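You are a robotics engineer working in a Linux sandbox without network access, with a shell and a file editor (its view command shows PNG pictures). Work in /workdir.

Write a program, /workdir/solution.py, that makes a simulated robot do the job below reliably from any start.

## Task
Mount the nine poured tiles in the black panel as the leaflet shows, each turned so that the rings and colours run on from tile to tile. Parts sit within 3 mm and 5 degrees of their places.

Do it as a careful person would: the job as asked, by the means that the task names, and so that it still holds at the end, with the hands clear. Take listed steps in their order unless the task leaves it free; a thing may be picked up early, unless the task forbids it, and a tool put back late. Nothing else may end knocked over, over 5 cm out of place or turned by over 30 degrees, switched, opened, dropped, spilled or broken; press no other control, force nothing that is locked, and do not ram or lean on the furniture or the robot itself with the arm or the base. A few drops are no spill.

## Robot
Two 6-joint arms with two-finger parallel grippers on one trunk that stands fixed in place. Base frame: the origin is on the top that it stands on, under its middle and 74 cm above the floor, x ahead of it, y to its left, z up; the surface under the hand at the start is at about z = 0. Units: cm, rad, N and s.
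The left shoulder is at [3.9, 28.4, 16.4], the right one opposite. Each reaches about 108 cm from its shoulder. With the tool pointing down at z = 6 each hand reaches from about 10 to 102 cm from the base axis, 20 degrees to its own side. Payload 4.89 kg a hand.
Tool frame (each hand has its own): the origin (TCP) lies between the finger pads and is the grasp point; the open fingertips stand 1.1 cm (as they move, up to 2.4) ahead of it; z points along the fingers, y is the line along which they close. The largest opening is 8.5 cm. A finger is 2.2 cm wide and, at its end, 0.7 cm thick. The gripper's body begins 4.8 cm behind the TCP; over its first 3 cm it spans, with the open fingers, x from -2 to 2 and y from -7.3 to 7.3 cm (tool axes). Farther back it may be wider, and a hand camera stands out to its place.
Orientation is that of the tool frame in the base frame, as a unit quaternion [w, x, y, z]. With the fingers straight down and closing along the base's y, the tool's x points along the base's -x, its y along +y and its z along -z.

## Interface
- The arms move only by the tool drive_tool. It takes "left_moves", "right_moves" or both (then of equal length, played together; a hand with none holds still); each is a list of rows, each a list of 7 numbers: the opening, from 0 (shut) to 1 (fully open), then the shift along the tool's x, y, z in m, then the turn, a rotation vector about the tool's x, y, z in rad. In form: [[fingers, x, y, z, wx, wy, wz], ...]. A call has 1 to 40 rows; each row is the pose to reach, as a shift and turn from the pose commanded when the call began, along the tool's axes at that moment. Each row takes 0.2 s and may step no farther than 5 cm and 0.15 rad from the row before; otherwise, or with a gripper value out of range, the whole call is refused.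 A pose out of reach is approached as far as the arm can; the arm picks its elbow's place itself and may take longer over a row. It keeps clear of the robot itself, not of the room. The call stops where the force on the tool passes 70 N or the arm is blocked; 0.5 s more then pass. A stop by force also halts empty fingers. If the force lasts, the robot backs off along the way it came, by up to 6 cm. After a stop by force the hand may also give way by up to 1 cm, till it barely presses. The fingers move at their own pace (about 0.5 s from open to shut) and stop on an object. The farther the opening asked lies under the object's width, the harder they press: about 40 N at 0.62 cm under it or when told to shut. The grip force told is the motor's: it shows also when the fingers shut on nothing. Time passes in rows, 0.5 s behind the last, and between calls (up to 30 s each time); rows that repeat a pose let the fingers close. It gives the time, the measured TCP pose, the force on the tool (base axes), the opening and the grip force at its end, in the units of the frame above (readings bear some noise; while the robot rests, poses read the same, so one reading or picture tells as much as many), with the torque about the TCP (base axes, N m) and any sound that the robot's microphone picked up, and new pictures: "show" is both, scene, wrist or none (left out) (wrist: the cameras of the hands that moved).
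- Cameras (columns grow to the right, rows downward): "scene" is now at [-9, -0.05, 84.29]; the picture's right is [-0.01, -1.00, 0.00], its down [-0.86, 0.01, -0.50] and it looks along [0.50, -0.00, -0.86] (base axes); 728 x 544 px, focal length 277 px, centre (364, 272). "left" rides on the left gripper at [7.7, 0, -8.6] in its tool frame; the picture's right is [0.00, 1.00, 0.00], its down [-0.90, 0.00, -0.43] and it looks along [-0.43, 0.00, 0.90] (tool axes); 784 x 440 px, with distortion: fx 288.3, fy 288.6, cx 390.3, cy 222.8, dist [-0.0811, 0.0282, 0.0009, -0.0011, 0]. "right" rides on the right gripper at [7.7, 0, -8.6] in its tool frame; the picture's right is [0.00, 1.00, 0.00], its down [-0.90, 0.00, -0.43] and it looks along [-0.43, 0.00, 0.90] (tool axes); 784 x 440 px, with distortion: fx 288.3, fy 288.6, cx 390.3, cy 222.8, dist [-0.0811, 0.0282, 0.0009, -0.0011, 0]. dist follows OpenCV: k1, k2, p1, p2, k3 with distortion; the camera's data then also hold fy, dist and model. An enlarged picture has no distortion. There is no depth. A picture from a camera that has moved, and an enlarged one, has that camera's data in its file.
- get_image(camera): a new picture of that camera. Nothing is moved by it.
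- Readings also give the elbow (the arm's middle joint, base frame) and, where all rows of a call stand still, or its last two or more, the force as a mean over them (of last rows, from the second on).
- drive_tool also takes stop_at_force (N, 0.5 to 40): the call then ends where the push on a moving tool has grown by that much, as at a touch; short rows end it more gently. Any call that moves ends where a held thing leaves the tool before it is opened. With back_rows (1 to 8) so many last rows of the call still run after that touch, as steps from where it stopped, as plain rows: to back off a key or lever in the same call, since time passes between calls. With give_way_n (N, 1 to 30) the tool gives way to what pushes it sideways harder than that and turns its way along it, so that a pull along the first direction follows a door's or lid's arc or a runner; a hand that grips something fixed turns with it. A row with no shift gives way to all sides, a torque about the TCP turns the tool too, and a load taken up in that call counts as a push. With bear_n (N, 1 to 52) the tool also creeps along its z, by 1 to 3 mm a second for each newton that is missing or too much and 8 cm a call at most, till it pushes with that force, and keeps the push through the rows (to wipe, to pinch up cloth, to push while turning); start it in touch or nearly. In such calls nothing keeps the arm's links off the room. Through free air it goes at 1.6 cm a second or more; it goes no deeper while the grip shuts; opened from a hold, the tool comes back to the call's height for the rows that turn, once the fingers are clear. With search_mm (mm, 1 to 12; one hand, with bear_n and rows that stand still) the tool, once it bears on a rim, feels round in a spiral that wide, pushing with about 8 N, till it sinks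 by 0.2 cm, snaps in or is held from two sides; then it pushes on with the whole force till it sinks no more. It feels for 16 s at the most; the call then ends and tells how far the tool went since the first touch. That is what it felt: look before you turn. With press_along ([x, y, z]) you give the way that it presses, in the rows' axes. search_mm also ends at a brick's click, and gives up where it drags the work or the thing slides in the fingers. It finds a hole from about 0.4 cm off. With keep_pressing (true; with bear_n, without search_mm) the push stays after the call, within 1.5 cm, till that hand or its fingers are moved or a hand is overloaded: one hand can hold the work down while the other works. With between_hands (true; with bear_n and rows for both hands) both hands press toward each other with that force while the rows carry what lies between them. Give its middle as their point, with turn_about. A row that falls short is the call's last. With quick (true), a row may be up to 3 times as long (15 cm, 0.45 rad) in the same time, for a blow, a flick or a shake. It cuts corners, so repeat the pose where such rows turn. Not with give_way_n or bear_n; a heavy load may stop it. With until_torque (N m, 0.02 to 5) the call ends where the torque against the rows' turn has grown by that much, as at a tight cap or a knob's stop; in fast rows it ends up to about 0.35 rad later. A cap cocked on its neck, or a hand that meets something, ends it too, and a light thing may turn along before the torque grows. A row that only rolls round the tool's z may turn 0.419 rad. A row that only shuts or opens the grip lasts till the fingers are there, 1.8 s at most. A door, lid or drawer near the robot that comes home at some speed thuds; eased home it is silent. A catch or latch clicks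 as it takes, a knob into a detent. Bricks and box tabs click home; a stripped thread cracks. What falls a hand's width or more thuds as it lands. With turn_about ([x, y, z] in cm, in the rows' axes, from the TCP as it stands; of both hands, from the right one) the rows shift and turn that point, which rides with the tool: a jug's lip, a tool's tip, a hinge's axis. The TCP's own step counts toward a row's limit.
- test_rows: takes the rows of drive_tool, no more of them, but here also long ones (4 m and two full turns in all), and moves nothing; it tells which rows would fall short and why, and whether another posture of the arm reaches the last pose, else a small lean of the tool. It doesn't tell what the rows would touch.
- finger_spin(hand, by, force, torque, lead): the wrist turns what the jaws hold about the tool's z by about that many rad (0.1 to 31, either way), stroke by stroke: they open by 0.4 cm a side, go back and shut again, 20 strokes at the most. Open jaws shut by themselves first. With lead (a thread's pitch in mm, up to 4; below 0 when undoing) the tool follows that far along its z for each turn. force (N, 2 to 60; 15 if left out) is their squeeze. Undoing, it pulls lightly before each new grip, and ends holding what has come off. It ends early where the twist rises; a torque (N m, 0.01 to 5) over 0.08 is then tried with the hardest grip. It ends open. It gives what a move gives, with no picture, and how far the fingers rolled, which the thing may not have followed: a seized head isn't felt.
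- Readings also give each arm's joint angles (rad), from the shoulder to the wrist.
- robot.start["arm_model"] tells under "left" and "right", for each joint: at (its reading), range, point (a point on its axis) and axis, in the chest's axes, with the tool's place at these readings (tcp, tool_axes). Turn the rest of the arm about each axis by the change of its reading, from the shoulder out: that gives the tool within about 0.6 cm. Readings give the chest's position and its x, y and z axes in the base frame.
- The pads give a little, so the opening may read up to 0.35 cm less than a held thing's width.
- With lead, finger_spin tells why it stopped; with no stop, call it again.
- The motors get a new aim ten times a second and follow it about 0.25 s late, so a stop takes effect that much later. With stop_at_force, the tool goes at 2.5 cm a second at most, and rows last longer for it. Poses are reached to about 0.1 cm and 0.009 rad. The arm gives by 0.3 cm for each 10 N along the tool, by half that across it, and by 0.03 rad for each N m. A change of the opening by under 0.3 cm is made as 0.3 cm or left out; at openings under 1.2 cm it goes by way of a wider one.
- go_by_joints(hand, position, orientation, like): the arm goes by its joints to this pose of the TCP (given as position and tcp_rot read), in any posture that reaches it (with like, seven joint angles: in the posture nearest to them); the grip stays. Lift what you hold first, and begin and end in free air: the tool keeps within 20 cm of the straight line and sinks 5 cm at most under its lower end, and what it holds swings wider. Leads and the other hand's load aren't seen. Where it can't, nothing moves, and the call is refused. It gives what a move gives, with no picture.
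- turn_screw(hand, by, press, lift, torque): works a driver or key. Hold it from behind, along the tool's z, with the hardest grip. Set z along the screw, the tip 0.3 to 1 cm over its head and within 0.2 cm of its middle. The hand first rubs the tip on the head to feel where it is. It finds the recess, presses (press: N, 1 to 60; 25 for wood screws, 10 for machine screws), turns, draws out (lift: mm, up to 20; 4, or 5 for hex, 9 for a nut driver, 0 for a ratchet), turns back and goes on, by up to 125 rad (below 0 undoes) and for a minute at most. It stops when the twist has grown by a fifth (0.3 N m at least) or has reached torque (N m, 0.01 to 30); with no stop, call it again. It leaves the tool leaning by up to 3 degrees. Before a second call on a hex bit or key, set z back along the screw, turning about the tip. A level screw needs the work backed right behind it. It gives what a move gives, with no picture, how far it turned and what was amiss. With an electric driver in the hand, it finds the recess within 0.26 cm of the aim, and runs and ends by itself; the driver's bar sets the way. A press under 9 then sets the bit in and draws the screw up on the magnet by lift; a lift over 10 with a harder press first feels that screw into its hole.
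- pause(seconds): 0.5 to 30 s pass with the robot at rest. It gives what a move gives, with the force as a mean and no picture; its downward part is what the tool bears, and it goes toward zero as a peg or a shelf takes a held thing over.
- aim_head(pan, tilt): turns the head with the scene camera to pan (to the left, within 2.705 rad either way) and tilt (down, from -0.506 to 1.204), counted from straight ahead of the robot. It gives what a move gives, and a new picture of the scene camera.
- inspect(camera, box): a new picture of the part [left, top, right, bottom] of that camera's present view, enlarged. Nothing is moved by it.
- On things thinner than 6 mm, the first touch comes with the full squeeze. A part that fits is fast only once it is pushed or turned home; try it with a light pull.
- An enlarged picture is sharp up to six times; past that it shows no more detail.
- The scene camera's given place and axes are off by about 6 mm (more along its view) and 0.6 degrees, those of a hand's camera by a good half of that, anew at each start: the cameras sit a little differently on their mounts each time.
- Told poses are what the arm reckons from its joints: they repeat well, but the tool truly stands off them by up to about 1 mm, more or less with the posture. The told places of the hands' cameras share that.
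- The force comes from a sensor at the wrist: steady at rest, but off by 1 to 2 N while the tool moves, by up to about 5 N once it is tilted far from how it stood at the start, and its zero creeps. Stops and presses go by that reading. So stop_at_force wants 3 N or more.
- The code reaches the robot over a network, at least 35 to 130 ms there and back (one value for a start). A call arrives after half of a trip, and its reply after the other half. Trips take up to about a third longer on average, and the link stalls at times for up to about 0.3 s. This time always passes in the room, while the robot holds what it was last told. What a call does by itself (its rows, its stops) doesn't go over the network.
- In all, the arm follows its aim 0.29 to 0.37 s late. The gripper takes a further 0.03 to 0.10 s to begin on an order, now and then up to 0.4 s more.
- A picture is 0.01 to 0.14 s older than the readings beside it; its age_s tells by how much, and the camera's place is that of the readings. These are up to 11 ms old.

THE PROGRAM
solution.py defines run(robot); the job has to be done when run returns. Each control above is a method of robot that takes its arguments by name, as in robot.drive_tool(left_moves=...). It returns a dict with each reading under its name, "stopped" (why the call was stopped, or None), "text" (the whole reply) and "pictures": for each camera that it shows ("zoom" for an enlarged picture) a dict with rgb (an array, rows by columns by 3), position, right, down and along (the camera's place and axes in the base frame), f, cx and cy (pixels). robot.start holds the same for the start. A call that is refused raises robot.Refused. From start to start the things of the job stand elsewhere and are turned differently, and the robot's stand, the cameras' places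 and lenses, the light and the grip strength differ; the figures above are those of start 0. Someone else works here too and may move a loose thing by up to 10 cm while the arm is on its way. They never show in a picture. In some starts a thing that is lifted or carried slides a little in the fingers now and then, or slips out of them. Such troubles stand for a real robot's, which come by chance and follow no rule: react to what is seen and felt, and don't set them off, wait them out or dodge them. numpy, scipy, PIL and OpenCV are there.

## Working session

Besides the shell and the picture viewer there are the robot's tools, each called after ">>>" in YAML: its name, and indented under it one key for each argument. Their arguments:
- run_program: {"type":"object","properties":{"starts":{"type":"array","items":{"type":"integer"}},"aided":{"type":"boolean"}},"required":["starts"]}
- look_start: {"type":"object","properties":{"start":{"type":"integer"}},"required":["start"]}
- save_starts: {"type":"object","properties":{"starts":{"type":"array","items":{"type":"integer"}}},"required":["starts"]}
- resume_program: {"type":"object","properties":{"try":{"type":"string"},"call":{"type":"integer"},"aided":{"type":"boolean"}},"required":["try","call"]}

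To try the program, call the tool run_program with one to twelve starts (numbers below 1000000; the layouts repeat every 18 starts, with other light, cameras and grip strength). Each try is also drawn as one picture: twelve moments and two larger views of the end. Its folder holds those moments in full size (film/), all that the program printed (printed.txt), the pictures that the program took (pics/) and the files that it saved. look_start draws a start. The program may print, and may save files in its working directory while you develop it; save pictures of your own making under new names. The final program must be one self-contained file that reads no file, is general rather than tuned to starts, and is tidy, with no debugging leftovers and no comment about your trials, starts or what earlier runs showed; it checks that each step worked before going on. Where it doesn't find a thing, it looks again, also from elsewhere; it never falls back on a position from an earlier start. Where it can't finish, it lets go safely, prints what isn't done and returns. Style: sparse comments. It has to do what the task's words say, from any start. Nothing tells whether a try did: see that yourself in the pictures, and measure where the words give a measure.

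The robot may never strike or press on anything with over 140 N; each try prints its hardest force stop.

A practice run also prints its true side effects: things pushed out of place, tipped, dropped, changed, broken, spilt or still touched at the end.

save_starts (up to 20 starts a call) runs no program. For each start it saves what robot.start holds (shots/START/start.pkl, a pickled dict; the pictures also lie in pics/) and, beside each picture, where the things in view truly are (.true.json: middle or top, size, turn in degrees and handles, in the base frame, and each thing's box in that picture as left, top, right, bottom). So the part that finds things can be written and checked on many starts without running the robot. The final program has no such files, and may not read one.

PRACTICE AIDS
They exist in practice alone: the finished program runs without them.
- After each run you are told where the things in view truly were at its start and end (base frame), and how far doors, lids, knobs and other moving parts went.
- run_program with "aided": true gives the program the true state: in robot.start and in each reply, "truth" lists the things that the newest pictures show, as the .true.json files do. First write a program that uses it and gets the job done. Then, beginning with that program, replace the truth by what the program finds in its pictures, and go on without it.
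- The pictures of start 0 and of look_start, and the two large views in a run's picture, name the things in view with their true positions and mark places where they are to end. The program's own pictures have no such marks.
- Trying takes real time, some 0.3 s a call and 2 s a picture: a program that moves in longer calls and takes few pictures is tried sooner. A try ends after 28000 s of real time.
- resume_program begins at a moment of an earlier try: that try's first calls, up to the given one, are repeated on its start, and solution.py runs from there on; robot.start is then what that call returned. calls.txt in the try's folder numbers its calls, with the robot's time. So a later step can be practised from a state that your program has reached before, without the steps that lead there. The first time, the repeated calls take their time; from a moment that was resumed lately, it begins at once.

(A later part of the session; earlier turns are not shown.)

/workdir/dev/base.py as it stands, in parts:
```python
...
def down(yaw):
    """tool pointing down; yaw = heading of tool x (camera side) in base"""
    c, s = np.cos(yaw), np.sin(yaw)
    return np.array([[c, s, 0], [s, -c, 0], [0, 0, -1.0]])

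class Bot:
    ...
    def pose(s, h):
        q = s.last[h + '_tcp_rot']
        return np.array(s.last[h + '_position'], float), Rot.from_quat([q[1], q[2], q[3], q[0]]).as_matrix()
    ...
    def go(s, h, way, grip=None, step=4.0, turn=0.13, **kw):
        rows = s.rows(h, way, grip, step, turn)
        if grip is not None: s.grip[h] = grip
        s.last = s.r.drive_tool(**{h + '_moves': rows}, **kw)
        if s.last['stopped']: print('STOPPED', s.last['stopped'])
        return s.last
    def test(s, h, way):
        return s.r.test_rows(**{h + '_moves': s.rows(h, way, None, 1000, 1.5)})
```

```bash
cd /workdir; grep -E '^(w|touch|up|STOP)' runs/005_start0/printed.txt | cut -c1-230; cat > dev/mont.py <<'EOF'
import cv2,numpy as np,sys
fs=sys.argv[2:]; n=int(sys.argv[1])
ims=[cv2.imread(f) for f in fs]
H=max(i.shape[0] for i in ims);W=max(i.shape[1] for i in ims)
ims=[cv2.copyMakeBorder(i,0,H-i.shape[0],0,W-i.shape[1],cv2.BORDER_CONSTANT) for i in ims]
while len(ims)%n: ims.append(ims[0]*0)
m=np.vstack([np.hstack(ims[i:i+n]) for i in range(0,len(ims),n)])
s=min(1,1570/m.shape[1],1400/m.shape[0])
cv2.imwrite('/tmp/m.png',cv2.resize(m,None,fx=s,fy=s,interpolation=cv2.INTER_AREA))
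EOF
ls runs/005_start0/pics/*zoom.png; python3 dev/mont.py 2 $(ls runs/005_start0/pics/*zoom.png | sed -n '1p;4p;7p;8p;9p;10p')
```

```text
w 5.9 [37.99, 27.0, 3.98] [0.0, 0.0, 1.0, 0.0] [0.0, -0.4, -0.2] 8.51 0.0 None
STOPPED stopped in row 14 (left hand): the force on the tool changed by as much as was asked; the commanded pose now lies on the row's line, as far along as the tool got
touch 8.5 9.3 [38.02, 26.99, 1.69] [0.0, 0.0, 1.0, 0.0] [0.1, -0.3, 0.3] 8.51 0.1 stopped in row 14 (left hand): the force on the tool changed by as much as was asked; the commanded pose now lies on the row's line, as far along as
up 10.2 [37.99, 26.99, 4.0] [0.001, 0.0, 1.0, 0.0] [0.2, 0.0, -0.8] 8.51 0.1 None
w 11.6 [37.99, 26.99, 4.0] [0.001, 0.0, 1.0, 0.0] [0.1, -0.1, -0.9] 6.51 0.0 None
STOPPED stopped in row 11 (left hand): the force on the tool changed by as much as was asked; the commanded pose now lies on the row's line, as far along as the tool got
touch 6.5 14.4 [38.02, 27.06, 2.35] [0.0, 0.0, 1.0, 0.0] [0.7, -0.5, 0.7] 6.51 0.2 stopped in row 11 (left hand): the force on the tool changed by as much as was asked; the commanded pose now lies on the row's line, as far along a
up 15.4 [37.93, 27.02, 4.03] [-0.002, 0.0, 1.0, 0.0] [0.0, -0.2, -0.6] 6.51 0.0 None
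w 16.7 [38.02, 27.01, 4.02] [-0.002, 0.0, 1.0, 0.0] [0.0, -0.1, -0.8] 5.62 0.1 None
STOPPED stopped in row 10 (left hand): the force on the tool changed by as much as was asked; the commanded pose now lies on the row's line, as far along as the tool got
touch 5.6 19.3 [38.08, 26.99, 2.57] [0.002, 0.0, 1.0, 0.0] [-0.1, -0.5, 1.2] 5.62 0.6 stopped in row 10 (left hand): the force on the tool changed by as much as was asked; the commanded pose now lies on the row's line, as far alon
up 20.3 [37.92, 27.0, 4.05] [-0.002, 0.0, 1.0, 0.0] [-0.1, 0.3, -0.9] 5.62 0.0 None
w 21.6 [38.04, 26.97, 3.98] [0.003, 0.0, 1.0, 0.0] [0.0, 0.0, -0.6] 5.03 0.0 None
STOPPED stopped in row 9 (left hand): the force on the tool changed by as much as was asked; the commanded pose now lies on the row's line, as far along as the tool got
touch 5.0 23.9 [38.08, 26.98, 2.69] [0.002, 0.0, 1.0, 0.0] [0.2, -0.8, 1.0] 5.03 0.6 stopped in row 9 (left hand): the force on the tool changed by as much as was asked; the commanded pose now lies on the row's line, as far along 
up 24.9 [37.9, 26.98, 3.98] [-0.002, 0.0, 1.0, 0.0] [0.1, -0.1, 0.0] 5.03 0.1 None
w 26.3 [38.04, 26.98, 3.99] [-0.002, 0.0, 1.0, 0.0] [0.3, 0.0, 0.4] 0.0 29.9 None
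STOPPED stopped in row 8 (left hand): the force on the tool passed its limit at 70 N (the readings are from after the stop); the commanded pose is now the measured one
touch 0.0 28.4 [38.08, 27.05, 3.01] [0.001, 0.0, 1.0, 0.0] [-0.1, 0.1, 1.2] 0.0 29.8 stopped in row 8 (left hand): the force on the tool passed its limit at 70 N (the readings are from after the stop); the commanded pose is now th
up 29.4 [37.94, 27.02, 3.99] [0.003, 0.0, 1.0, 0.0] [0.4, -0.1, -0.1] 0.0 29.9 None
STOPPED stopped in row 9 (left hand): the force on the tool changed by as much as was asked; the commanded pose now lies on the row's line, as far along as the tool got
up 44.0 [27.6, -0.15, 8.98] [0.0, 0.052, 0.999, 0.0] [0.4, 0.3, -0.4] 5.4 0.0 None
runs/005_start0/pics/024_zoom.png
runs/005_start0/pics/026_zoom.png
runs/005_start0/pics/028_zoom.png
runs/005_start0/pics/031_zoom.png
runs/005_start0/pics/033_zoom.png
runs/005_start0/pics/034_zoom.png
runs/005_start0/pics/035_zoom.png
runs/005_start0/pics/037_zoom.png
runs/005_start0/pics/040_zoom.png
runs/005_start0/pics/043_zoom.png
```

View /tmp/m.png

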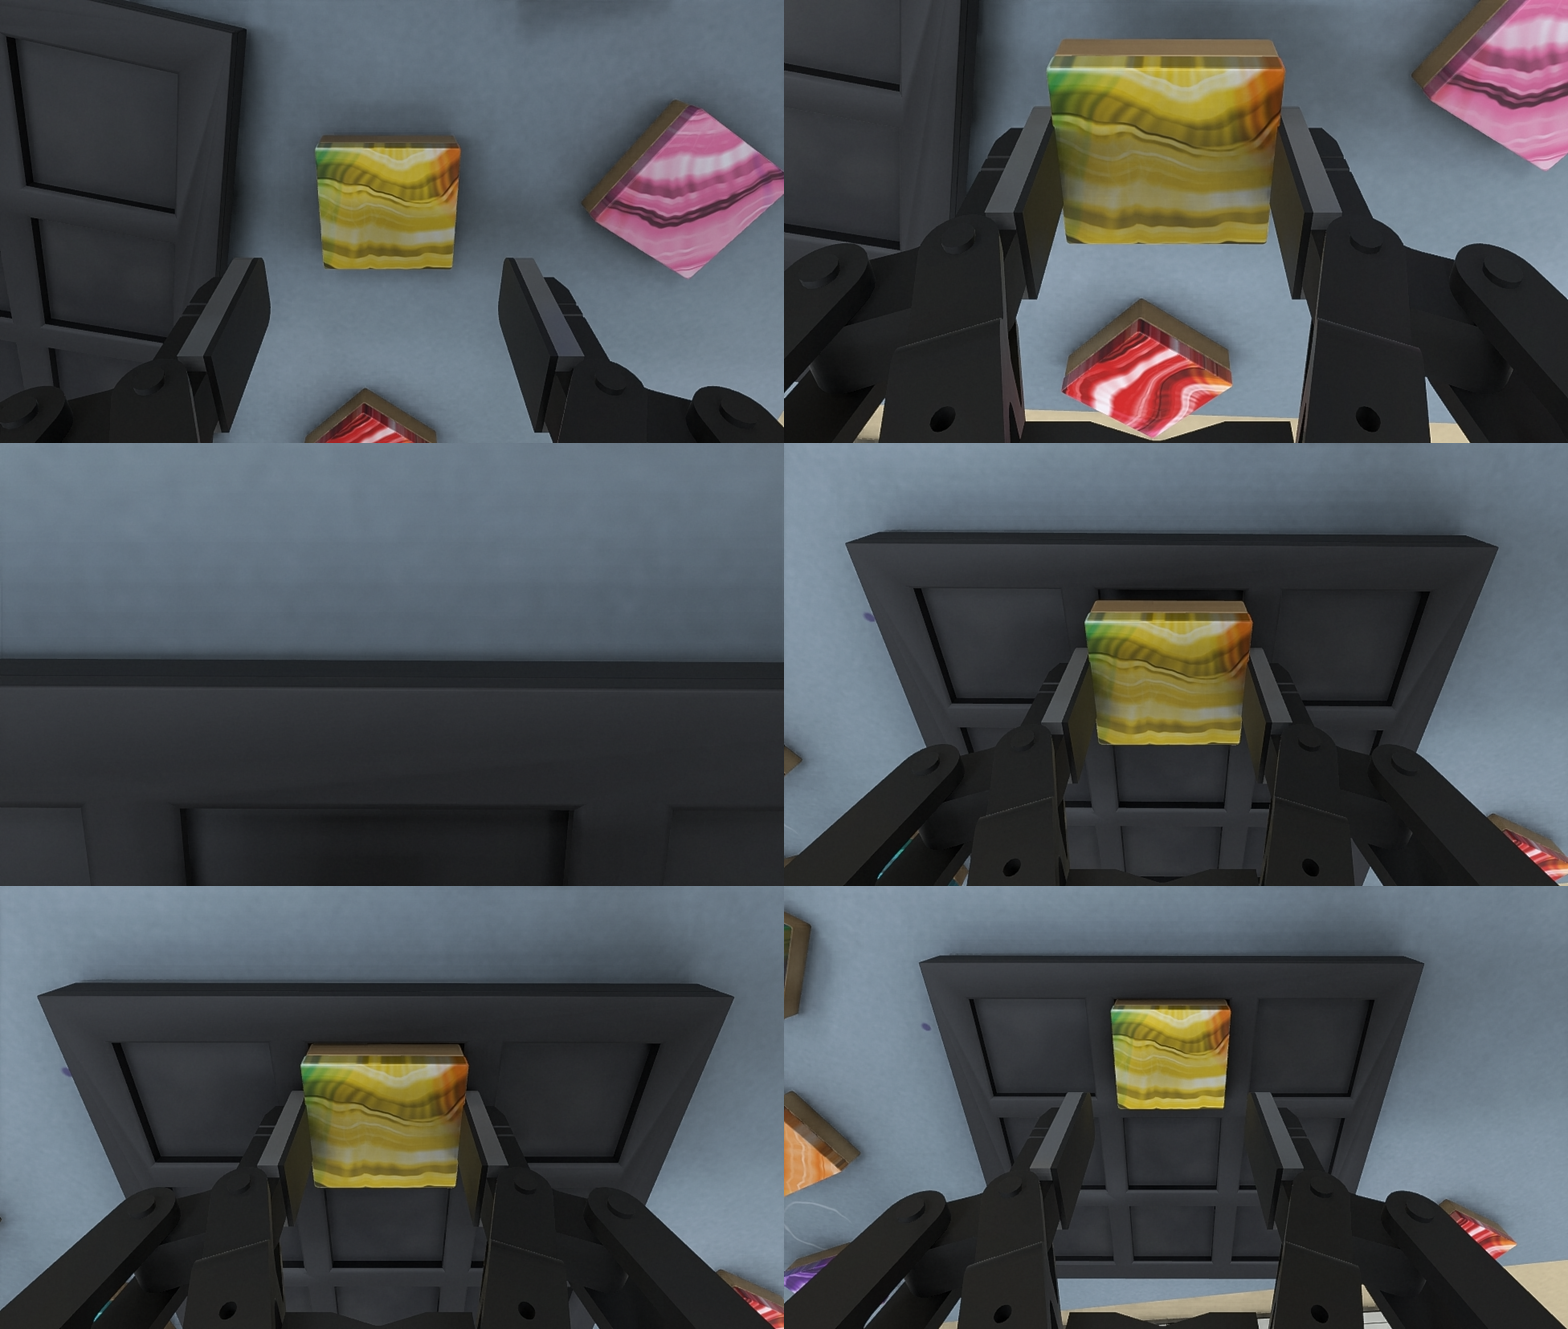

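```bash
cd /workdir/dev; cat > ex3.py <<'EOF'
def run(robot):
    b = Bot(robot); log = []
    def shot(h, box=None):
        r = robot.inspect(camera=h, box=box) if box else robot.get_image(camera=h)
        p = list(r['pictures'].values())[0]
        log.append(dict(hand=h, left=b.pose('left'), right=b.pose('right'), pic=p))
        return r
    def say(t, r): print(t, r['time_s'], r['left_position'], r['left_tcp_rot'], r['left_wrist_force'], r['left_grip_width'], r['left_grasp_force'], r['stopped'])
    # right camera looks along +y
    Rr = down(-np.pi/2) @ Rot.from_rotvec([0, -np.radians(64.5), 0]).as_matrix()
    b.go('right', [((35, -35, 35), down(-np.pi/2)), ((32, -25, 30), Rr)], grip=1)
    print(b.last['right_position'], b.last['right_tcp_rot'])
    b.go('left', [((45, 30, 33), down(np.pi)), ((32, 15, 22), down(np.pi))], grip=6.0/8.5)
    shot('right', [250, 100, 530, 330])
    b.go('left', [((32, 15, 22), down(np.pi/2))])
    shot('right', [250, 100, 530, 330])
    b.go('left', [((32, 15, 22), down(-np.pi/2+.001))][:0] + [((32, 15, 22), down(np.pi)), ((32, 15, 22), down(1.5*np.pi))])
    shot('right', [250, 100, 530, 330])
    shot('right', [0, 0, 784, 440])
    b.go('left', [((32, 15, 22), down(np.pi))])
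    say('a', robot.pause(seconds=1))
    for d in ([0.0, 0, 0], [0.0005, 0, 0], [0.0005, 0, 0], [0, 0.0005, 0], [0, 0.0005, 0], [-0.0005, 0, 0], [0.04, 0, 0], [-0.04, 0, 0], [0, 0.04, 0], [0, -0.04, 0], [0, 0, 0.04], [0, 0, -0.04]):
        say(str(d), robot.drive_tool(left_moves=[[0.7, *d, 0, 0, 0]]))
        say('   .', robot.pause(seconds=0.5))
    r = robot.aim_head(pan=0, tilt=0.8); print(r['head pan, tilt'])
    shot('scene', [250, 170, 480, 340])
    pickle.dump(log, open('log.pkl', 'wb'))
EOF
cat base.py ex3.py > ../solution.py
```

```text
(no output)
```

>>> run_program:
  starts: [8]

```text
start 8: the program ran to its end; ended at 48 s after 36 calls; force stops 0; side effects: none; picture: runs/006_start8/film.png
truly, at the start (base frame, cm): mounting panel middle [32.1, 14.0, 1.5], turned -90.0 degrees; purple poured tile middle [29.1, -19.6, 1.4], turned 8.0 degrees; pink poured tile middle [30.0, 38.3, 1.4], turned -80.0 degrees; teal poured tile middle [47.7, 1.5, 1.4], turned 67.0 degrees; white poured tile middle [12.7, 27.2, 0.8], turned -6.0 degrees; red poured tile middle [46.5, 31.5, 1.4], turned 137.0 degrees; green poured tile middle [15.9, 4.8, 1.1], turned -48.0 degrees; yellow poured tile middle [33.6, 31.0, 1.4], turned 93.0 degrees; orange poured tile middle [33.6, -3.0, 1.4], turned -88.0 degrees; leaflet middle [62.8, 14.0, 13.3], turned -90.0 degrees; tile work board middle [35.3, 14.0, 0.3], turned -90.0 degrees
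truly, at the end (base frame, cm): mounting panel middle [32.1, 14.0, 1.5], turned -90.0 degrees; blue poured tile middle [20.6, 40.4, 1.4], turned 18.0 degrees; purple poured tile middle [29.1, -19.6, 1.4], turned 8.0 degrees; pink poured tile middle [30.0, 38.3, 1.4], turned -80.0 degrees; teal poured tile middle [47.7, 1.5, 1.4], turned 67.0 degrees; white poured tile middle [12.7, 27.2, 0.8], turned -6.0 degrees; red poured tile middle [46.5, 31.5, 1.4], turned 137.0 degrees; green poured tile middle [15.9, 4.8, 1.1], turned -48.0 degrees; yellow poured tile middle [33.6, 31.0, 1.4], turned 93.0 degrees; orange poured tile middle [33.6, -3.0, 1.4], turned -88.0 degrees; tile work board middle [35.3, 14.0, 0.3], turned -90.0 degrees; leaflet middle [62.8, 14.0, 13.3], turned -90.0 degrees
[32.02, -25.03, 29.99] [-0.379, 0.598, -0.597, -0.377]
a 23.0 [31.99, 15.0, 22.04] [0.001, 0.0, 1.0, -0.001] [0.6, 0.2, -0.5] 6.04 0.1 None
[0.0, 0, 0] 23.8 [31.99, 15.0, 22.04] [0.001, 0.0, 1.0, -0.001] [0.4, 0.3, -0.5] 6.04 0.1 None
   . 24.9 [31.99, 15.0, 22.04] [0.001, 0.0, 1.0, -0.001] [0.6, -0.2, -0.3] 6.04 0.1 None
[0.0005, 0, 0] 25.8 [31.99, 15.0, 22.04] [0.001, 0.0, 1.0, -0.001] [0.5, 0.1, -0.4] 6.04 0.1 None
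   . 26.9 [31.99, 15.0, 22.04] [0.001, 0.0, 1.0, -0.001] [0.0, -0.1, -0.4] 6.04 0.0 None
[0.0005, 0, 0] 27.7 [31.9, 14.97, 22.06] [0.001, 0.0, 1.0, -0.001] [0.8, 0.2, -0.6] 6.04 0.1 None
   . 28.8 [31.91, 14.97, 22.06] [0.001, 0.0, 1.0, -0.001] [0.7, 0.4, -0.5] 6.04 0.0 None
[0, 0.0005, 0] 29.7 [31.91, 14.97, 22.06] [0.001, 0.0, 1.0, -0.001] [1.1, 0.4, -0.5] 6.04 0.0 None
   . 30.8 [31.91, 14.97, 22.06] [0.001, 0.0, 1.0, -0.001] [0.8, 0.1, -0.6] 6.04 0.0 None
[0, 0.0005, 0] 31.7 [31.88, 15.06, 22.05] [0.001, 0.0, 1.0, -0.001] [0.8, 0.3, -0.1] 6.04 0.0 None
   . 32.7 [31.87, 15.06, 22.05] [0.001, 0.0, 1.0, -0.001] [0.7, 0.0, -0.1] 6.04 0.0 None
[-0.0005, 0, 0] 33.6 [31.98, 15.1, 22.06] [0.001, 0.0, 1.0, -0.001] [1.1, 0.2, -0.6] 6.04 0.1 None
   . 34.7 [31.97, 15.1, 22.05] [0.001, 0.0, 1.0, -0.001] [1.0, 0.8, -0.4] 6.04 0.0 None
[0.04, 0, 0] 35.6 [27.93, 15.1, 22.08] [0.002, 0.0, 1.0, -0.001] [1.3, 0.6, -0.3] 6.04 0.0 None
   . 36.6 [27.94, 15.09, 22.05] [0.001, 0.0, 1.0, -0.001] [1.5, 0.9, 0.0] 6.04 0.1 None
[-0.04, 0, 0] 37.5 [31.99, 15.11, 22.01] [-0.001, 0.0, 1.0, -0.001] [0.9, 0.1, 0.0] 6.04 0.2 None
   . 38.6 [31.97, 15.1, 22.02] [0.001, 0.0, 1.0, -0.001] [1.0, 0.6, -0.2] 6.04 0.1 None
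[0, 0.04, 0] 39.5 [31.95, 19.03, 22.08] [0.001, 0.0, 1.0, -0.002] [0.4, -0.1, -0.3] 6.04 0.0 None
   . 40.6 [31.95, 19.01, 22.06] [0.001, 0.0, 1.0, -0.001] [0.4, -0.1, -0.2] 6.04 0.1 None
[0, -0.04, 0] 41.4 [31.93, 15.09, 22.04] [0.001, 0.0, 1.0, 0.001] [0.9, 0.7, -0.5] 6.04 0.1 None
   . 42.5 [31.93, 15.12, 22.04] [0.001, 0.0, 1.0, -0.001] [0.6, 0.7, -0.4] 6.04 0.1 None
[0, 0, 0.04] 43.4 [31.97, 15.11, 18.07] [0.0, 0.0, 1.0, 0.0] [0.4, -0.2, 0.1] 6.04 0.1 None
   . 44.5 [31.95, 15.12, 18.07] [0.001, 0.0, 1.0, -0.001] [0.2, -0.5, -0.1] 6.04 0.1 None
[0, 0, -0.04] 45.3 [31.91, 15.06, 22.03] [0.001, 0.0, 1.0, -0.001] [1.3, 0.6, -0.9] 6.04 0.1 None
   . 46.4 [31.93, 15.11, 22.03] [0.001, 0.0, 1.0, -0.001] [1.5, 0.5, -0.8] 6.04 0.1 None
[-0.002, 0.799]
```

```bash
cd /workdir; cat > dev/t2.py <<'EOF'
import pickle, numpy as np, cv2
log=pickle.load(open('/workdir/runs/006_start8/log.pkl','rb'))
def proj(p,X):
    d=X-p['position']; z=d@p['along']
    return np.stack([p['cx']+p['f']*(d@p['right'])/z,p['cy']+p['f']*(d@p['down'])/z],-1)
ims=[]
for i,ax in ((0,0),(1,1)):
    p=log[i]['pic']; t,R=log[i]['left']
    res=25
    a=np.arange(-15,15,1/res); zz=np.arange(-27,3,1/res)
    U,V=np.meshgrid(a,zz)
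    X=t+U[...,None]*R[:,ax]+V[...,None]*R[:,2]
    uv=proj(p,X).astype(np.float32)
    im=cv2.remap(p['rgb'],uv[...,0]-.5,uv[...,1]-.5,cv2.INTER_CUBIC)
    im=(255*(im/255.)**0.6).astype(np.uint8)
    for k in range(-14,15,2):
        q=int((k+15)*res); cv2.line(im,(q,0),(q,750),(255,80,80),1); cv2.putText(im,str(k),(q+2,12),0,.45,(255,255,0))
    for k in range(-26,3,2):
        q=int((k+27)*res); cv2.line(im,(0,q),(750,q),(255,80,80),1); cv2.putText(im,str(k),(2,q-2),0,.45,(255,255,0))
    ims.append(im)
top=np.hstack(ims)
bot=np.hstack([cv2.resize(log[3]['pic']['rgb'],(850,480)),cv2.resize(log[4]['pic']['rgb'],(650,480))])
cv2.imwrite('/tmp/m.png',np.vstack([top,bot])[...,::-1])
EOF
python3 dev/t2.py
```

```text
(no output)
```

View /tmp/m.png

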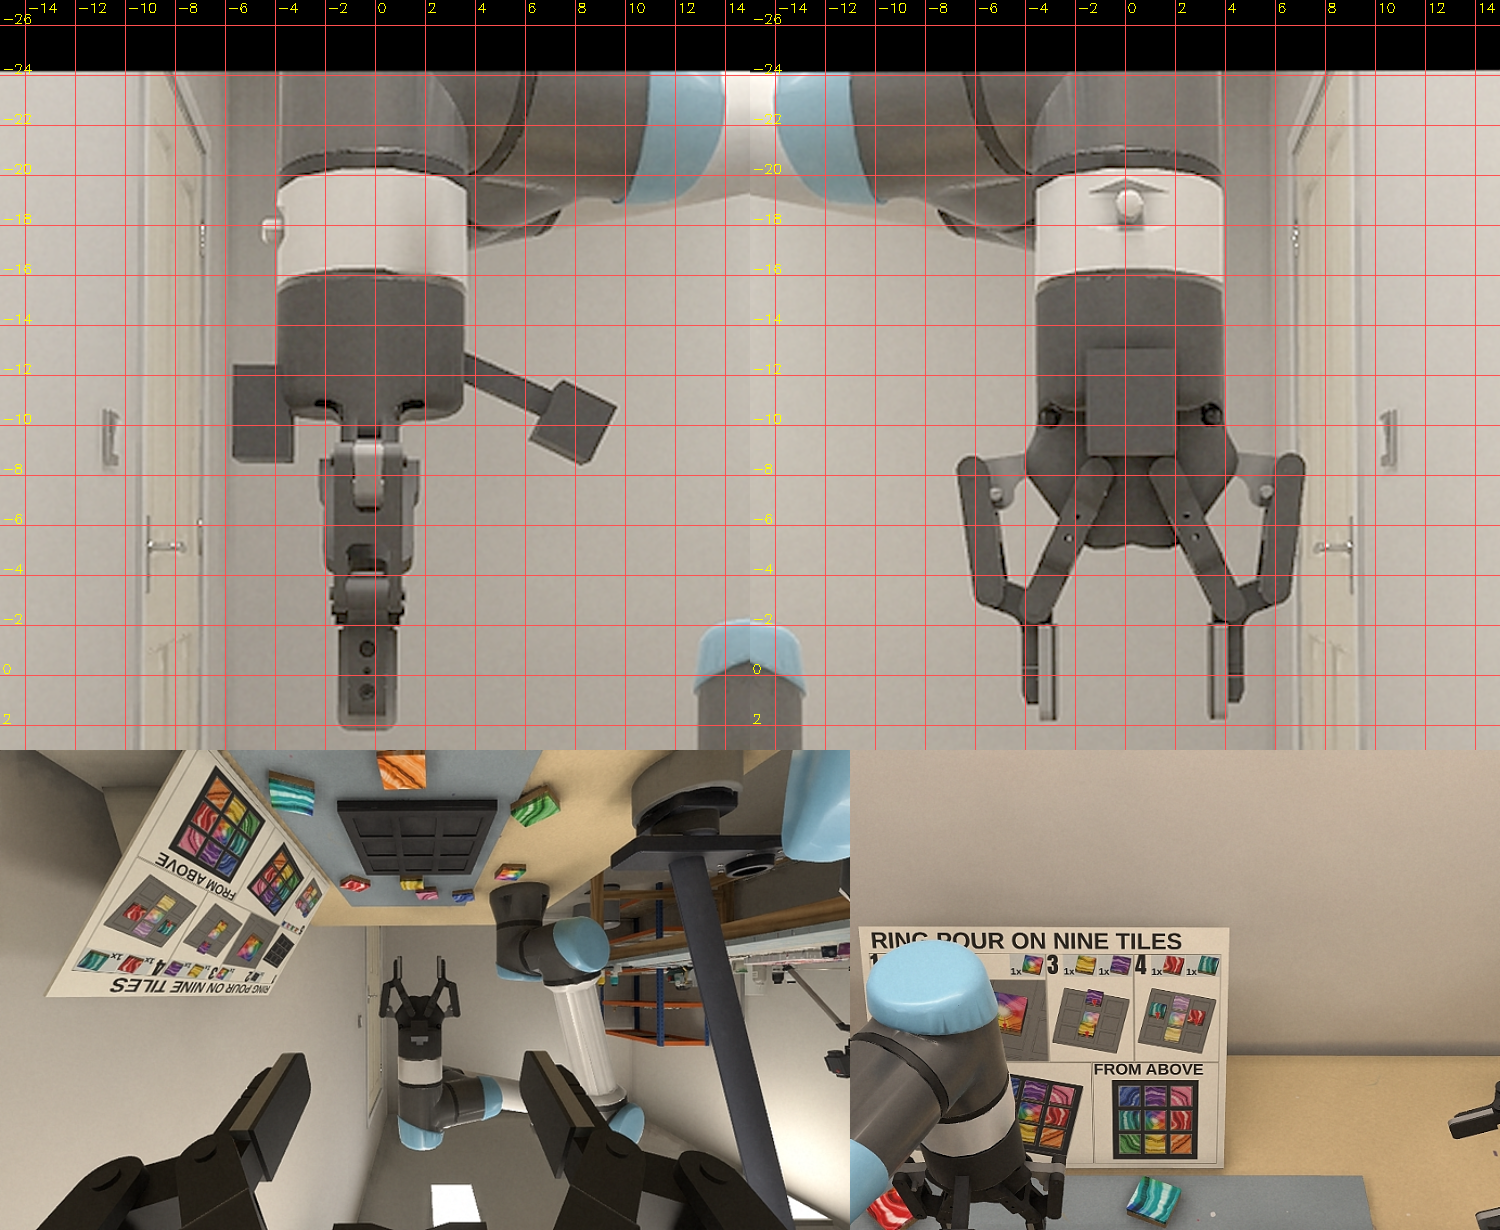

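```bash
cd /workdir/dev; cat > ex4.py <<'EOF'
BASE = {'left': np.array([6, 42.]), 'right': np.array([6, -42.])}; SG = {'left': 1, 'right': -1}
def heading(h, p):
    d = np.array(p[:2]) - BASE[h]
    return np.arctan2(d[1], d[0]) + SG[h] * np.arcsin(min(1, 13.3 / np.linalg.norm(d)))
def polar(h, th, r, z):
    e = np.array([np.cos(th), np.sin(th)]); n = SG[h] * np.array([e[1], -e[0]])
    return np.array([*(BASE[h] + r * e + 13.3 * n), z])
def run(robot):
    b = Bot(robot)
    def swing(h, th1, r, z):
        p, R = b.pose(h); th0 = heading(h, p)
        if h == 'left' and th0 < -2: th0 += 2*np.pi
        way = [(polar(h, t, r, z), down(t + np.pi)) for t in np.linspace(th0, th1, int(abs(th1 - th0) / 0.12) + 2)]
        b.go(h, way, step=4.9, turn=0.149)
    b.go('left', [((42, 28, 36), down(np.pi))]); b.go('right', [((42, -28, 36), down(np.pi))])
    P = [(16,30.2),(15,27.3),(17.9,30.3),(27,37.9),(19.7,28.6),(20.7,31.2),(23.1,37.9),(23.8,33.8),(11.1,23.5),(20.6,40.4),(12.7,27.2),(43,43),(11,20.2)]
    M = [(11.5,1.5),(1.9,16.3),(5.7,13.1),(9.2,12.7),(11.9,0.4),(6.4,12.5),(9.4,4.9),(10.7,2.9),(11.1,6.5)]
    def scan(h, pts):
        p0, R0 = b.pose(h)
        for p in pts:
            out = ''
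            why = set()
            for k in range(8):
                yaw = k * np.pi / 4; th = heading(h, p)
                rho = (yaw - np.pi - th + np.pi) % (2 * np.pi) - np.pi
                th0 = heading(h, p0)
                way = [(p0, down(th0 + np.pi + rho * f)) for f in (.33, .66, 1)] + [((*p, 8), down(yaw)), ((*p, 3), down(yaw))]
                t = b.test(h, way)['text']
                ok = 'every row' in t
                out += '#' if ok else 'o' if 'other arm' in t else 'b' if 'body' in t else 'j' if 'joint' in t else '?'
                if out[-1] == '?': why.add(t[:200])
            print(h, p, out, list(why)[:1])
    for th in (90, 135):
        swing('left', np.radians(th), 38, 36)
        print('left parked', th, b.last['left_position'], b.last['left_joint angles'], b.last['left_elbow'])
        b.go('right', [((32, 0, 10), down(np.pi + heading('right', (32, 0))))])
        scan('right', P + (M if th == 135 else []))
    b.go('right', [((42, -28, 36), down(np.pi))])
    swing('right', np.radians(-135), 38, 36)
    robot.aim_head(pan=-1.9, tilt=0.7); robot.aim_head(pan=1.9, tilt=0.7); robot.aim_head(pan=0, tilt=1.1)
    swing('left', 0, 38, 36)
    b.go('left', [((32, 5, 10), down(np.pi + heading('left', (32, 5))))])
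    scan('left', P + M)
EOF
cat base.py ex4.py > ../solution.py
```

```text
(no output)
```

>>> run_program:
  starts: [12]
  aided: true

```text
start 12: the program ran to its end; ended at 91 s after 469 calls; force stops 0; side effects: none; picture: runs/007_start12/film.png
truly, at the start (base frame, cm): mounting panel middle [28.1, 8.7, 1.5], turned -92.0 degrees; purple poured tile middle [37.1, -21.7, 1.4], turned 168.0 degrees; pink poured tile middle [30.2, 37.0, 1.4], turned 164.0 degrees; teal poured tile middle [41.8, -10.1, 1.4], turned 61.0 degrees; white poured tile middle [11.0, -20.2, 1.1], turned 19.0 degrees; red poured tile middle [35.2, 28.9, 1.4], turned 174.0 degrees; green poured tile middle [20.6, -19.0, 1.4], turned 64.0 degrees; yellow poured tile middle [44.1, 15.3, 1.4], turned 35.0 degrees; orange poured tile middle [29.0, -8.3, 1.4], turned -90.0 degrees; leaflet middle [61.3, -0.1, 13.3], turned -92.0 degrees; tile work board middle [31.4, 8.6, 0.3], turned -92.0 degrees
truly, at the end (base frame, cm): mounting panel middle [28.1, 8.7, 1.5], turned -92.0 degrees; blue poured tile middle [20.2, 37.8, 1.4], turned -134.0 degrees; purple poured tile middle [37.1, -21.7, 1.4], turned 168.0 degrees; pink poured tile middle [30.2, 37.0, 1.4], turned 164.0 degrees; teal poured tile middle [41.8, -10.1, 1.4], turned 61.0 degrees; white poured tile middle [11.0, -20.2, 1.1], turned 19.0 degrees; red poured tile middle [35.2, 28.9, 1.4], turned 174.0 degrees; green poured tile middle [20.6, -19.0, 1.4], turned 64.0 degrees; yellow poured tile middle [44.1, 15.3, 1.4], turned 35.0 degrees; orange poured tile middle [29.0, -8.3, 1.4], turned -90.0 degrees; tile work board middle [31.4, 8.6, 0.3], turned -92.0 degrees; leaflet middle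 [61.3, -0.1, 13.3], turned -92.0 degrees; teal mailer front wall middle [-0.3, -77.0, 0.2], turned to 0.0 degrees (shut 90.0, open 0.0); teal mailer right front ear middle [-0.2, -88.0, 0.2], turned to -0.0 degrees (shut 90.0, open 0.0); teal mailer left front ear middle [-0.2, -66.0, 0.2], turned to -0.0 degrees (shut 90.0, open 0.0); teal mailer middle [8.5, -77.0, 0.2], turned -90.0 degrees
truly, parts that move: teal mailer front wall turns from 90 (shut) to 0 (open) degrees: 0 at the start, 0 to 0 on the way, 0 at the end; teal mailer left front ear turns from 90 (shut) to 0 (open) degrees: -0 at the start, -0 to -0 on the way, -0 at the end; teal mailer left outer wall turns from 90 (shut) to 0 (open) degrees: -0 at the start, -0 to -0 on the way, -0 at the end; teal mailer left wall top turns from 90 (shut) to 0 (open) degrees: 0 at the start, 0 to 0 on the way, 0 at the end; teal mailer right front ear turns from 90 (shut) to 0 (open) degrees: -0 at the start, -0 to -0 on the way, -0 at the end; teal mailer right outer wall turns from 90 (shut) to 0 (open) degrees: -0 at the start, -0 to -0 on the way, -0 at the end; teal mailer right wall top turns from 90 (shut) to 0 (open) degrees: 0 at the start, 0 to 0 on the way, 0 at the end; teal mailer right inner wall turns from 90 (shut) to 0 (open) degrees: 0 at the start, 0 to 0 on the way, 0 at the end
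left parked 90 [19.26, 79.98, 35.93] [-1.578, -0.265, 0.0, 1.765, 1.496, 1.566, -0.007] [6.8, 30.92, 57.4]
right (16, 30.2) oooooooo []
right (15, 27.3) #ooo#b## []
right (17.9, 30.3) oooooooo []
right (27, 37.9) oooooooo []
right (19.7, 28.6) oooooooo []
right (20.7, 31.2) oooooooo []
right (23.1, 37.9) oooooooo []
right (23.8, 33.8) oooooooo []
right (11.1, 23.5) #j###### []
right (20.6, 40.4) oooooooo []
right (12.7, 27.2) booobb## []
right (43, 43) jjjjjjjj []
right (11, 20.2) #j###### []
left parked 135 [-11.41, 78.2, 35.91] [-2.365, -0.271, 0.0, 1.772, 1.503, 1.562, -0.007] [14.58, 34.49, 57.29]
right (16, 30.2) #joo#b## []
right (15, 27.3) #j#o#b## []
right (17.9, 30.3) #j#o#b## []
right (27, 37.9) #j#o#### []
right (19.7, 28.6) #j###### []
right (20.7, 31.2) #j###### []
right (23.1, 37.9) #jooo### []
right (23.8, 33.8) #j###### []
right (11.1, 23.5) #j###### []
right (20.6, 40.4) oooooooo []
right (12.7, 27.2) bjoobb## []
right (43, 43) jjjjjjjj []
right (11, 20.2) #j###### []
right (11.5, 1.5) #j###### []
right (1.9, 16.3) bjbbbbbb []
right (5.7, 13.1) #j###### []
right (9.2, 12.7) #j###### []
right (11.9, 0.4) #j###### []
right (6.4, 12.5) #j###### []
right (9.4, 4.9) #j#b###b []
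right (10.7, 2.9) #j###### []
right (11.1, 6.5) #j###### []
left (16, 30.2) bbbbbbbb []
left (15, 27.3) bbbbbbbb []
left (17.9, 30.3) bbbbbbbb []
left (27, 37.9) jbbbbbbb []
left (19.7, 28.6) jbbbbbbb []
left (20.7, 31.2) bbbbbbbb []
left (23.1, 37.9) bbbbbbbb []
left (23.8, 33.8) jbbbbbbb []
left (11.1, 23.5) bbbbbbbb []
left (20.6, 40.4) bbbbbbbb []
left (12.7, 27.2) bbbbbbbb []
left (43, 43) j####### []
left (11, 20.2) bbbbbbbb []
left (11.5, 1.5) #######j []
left (1.9, 16.3) #######j []
left (5.7, 13.1) #######j []
left (9.2, 12.7) #######j []
left (11.9, 0.4) #######j []
left (6.4, 12.5) #######j []
left (9.4, 4.9) ###b###j []
left (10.7, 2.9) #######j []
left (11.1, 6.5) #######j []
```

```bash
cd /workdir; python3 dev/mont.py 2 $(ls runs/007_start12/pics/*scene.png | tail -3) runs/007_start12/film/05*.png
```

```text
(no output)
```

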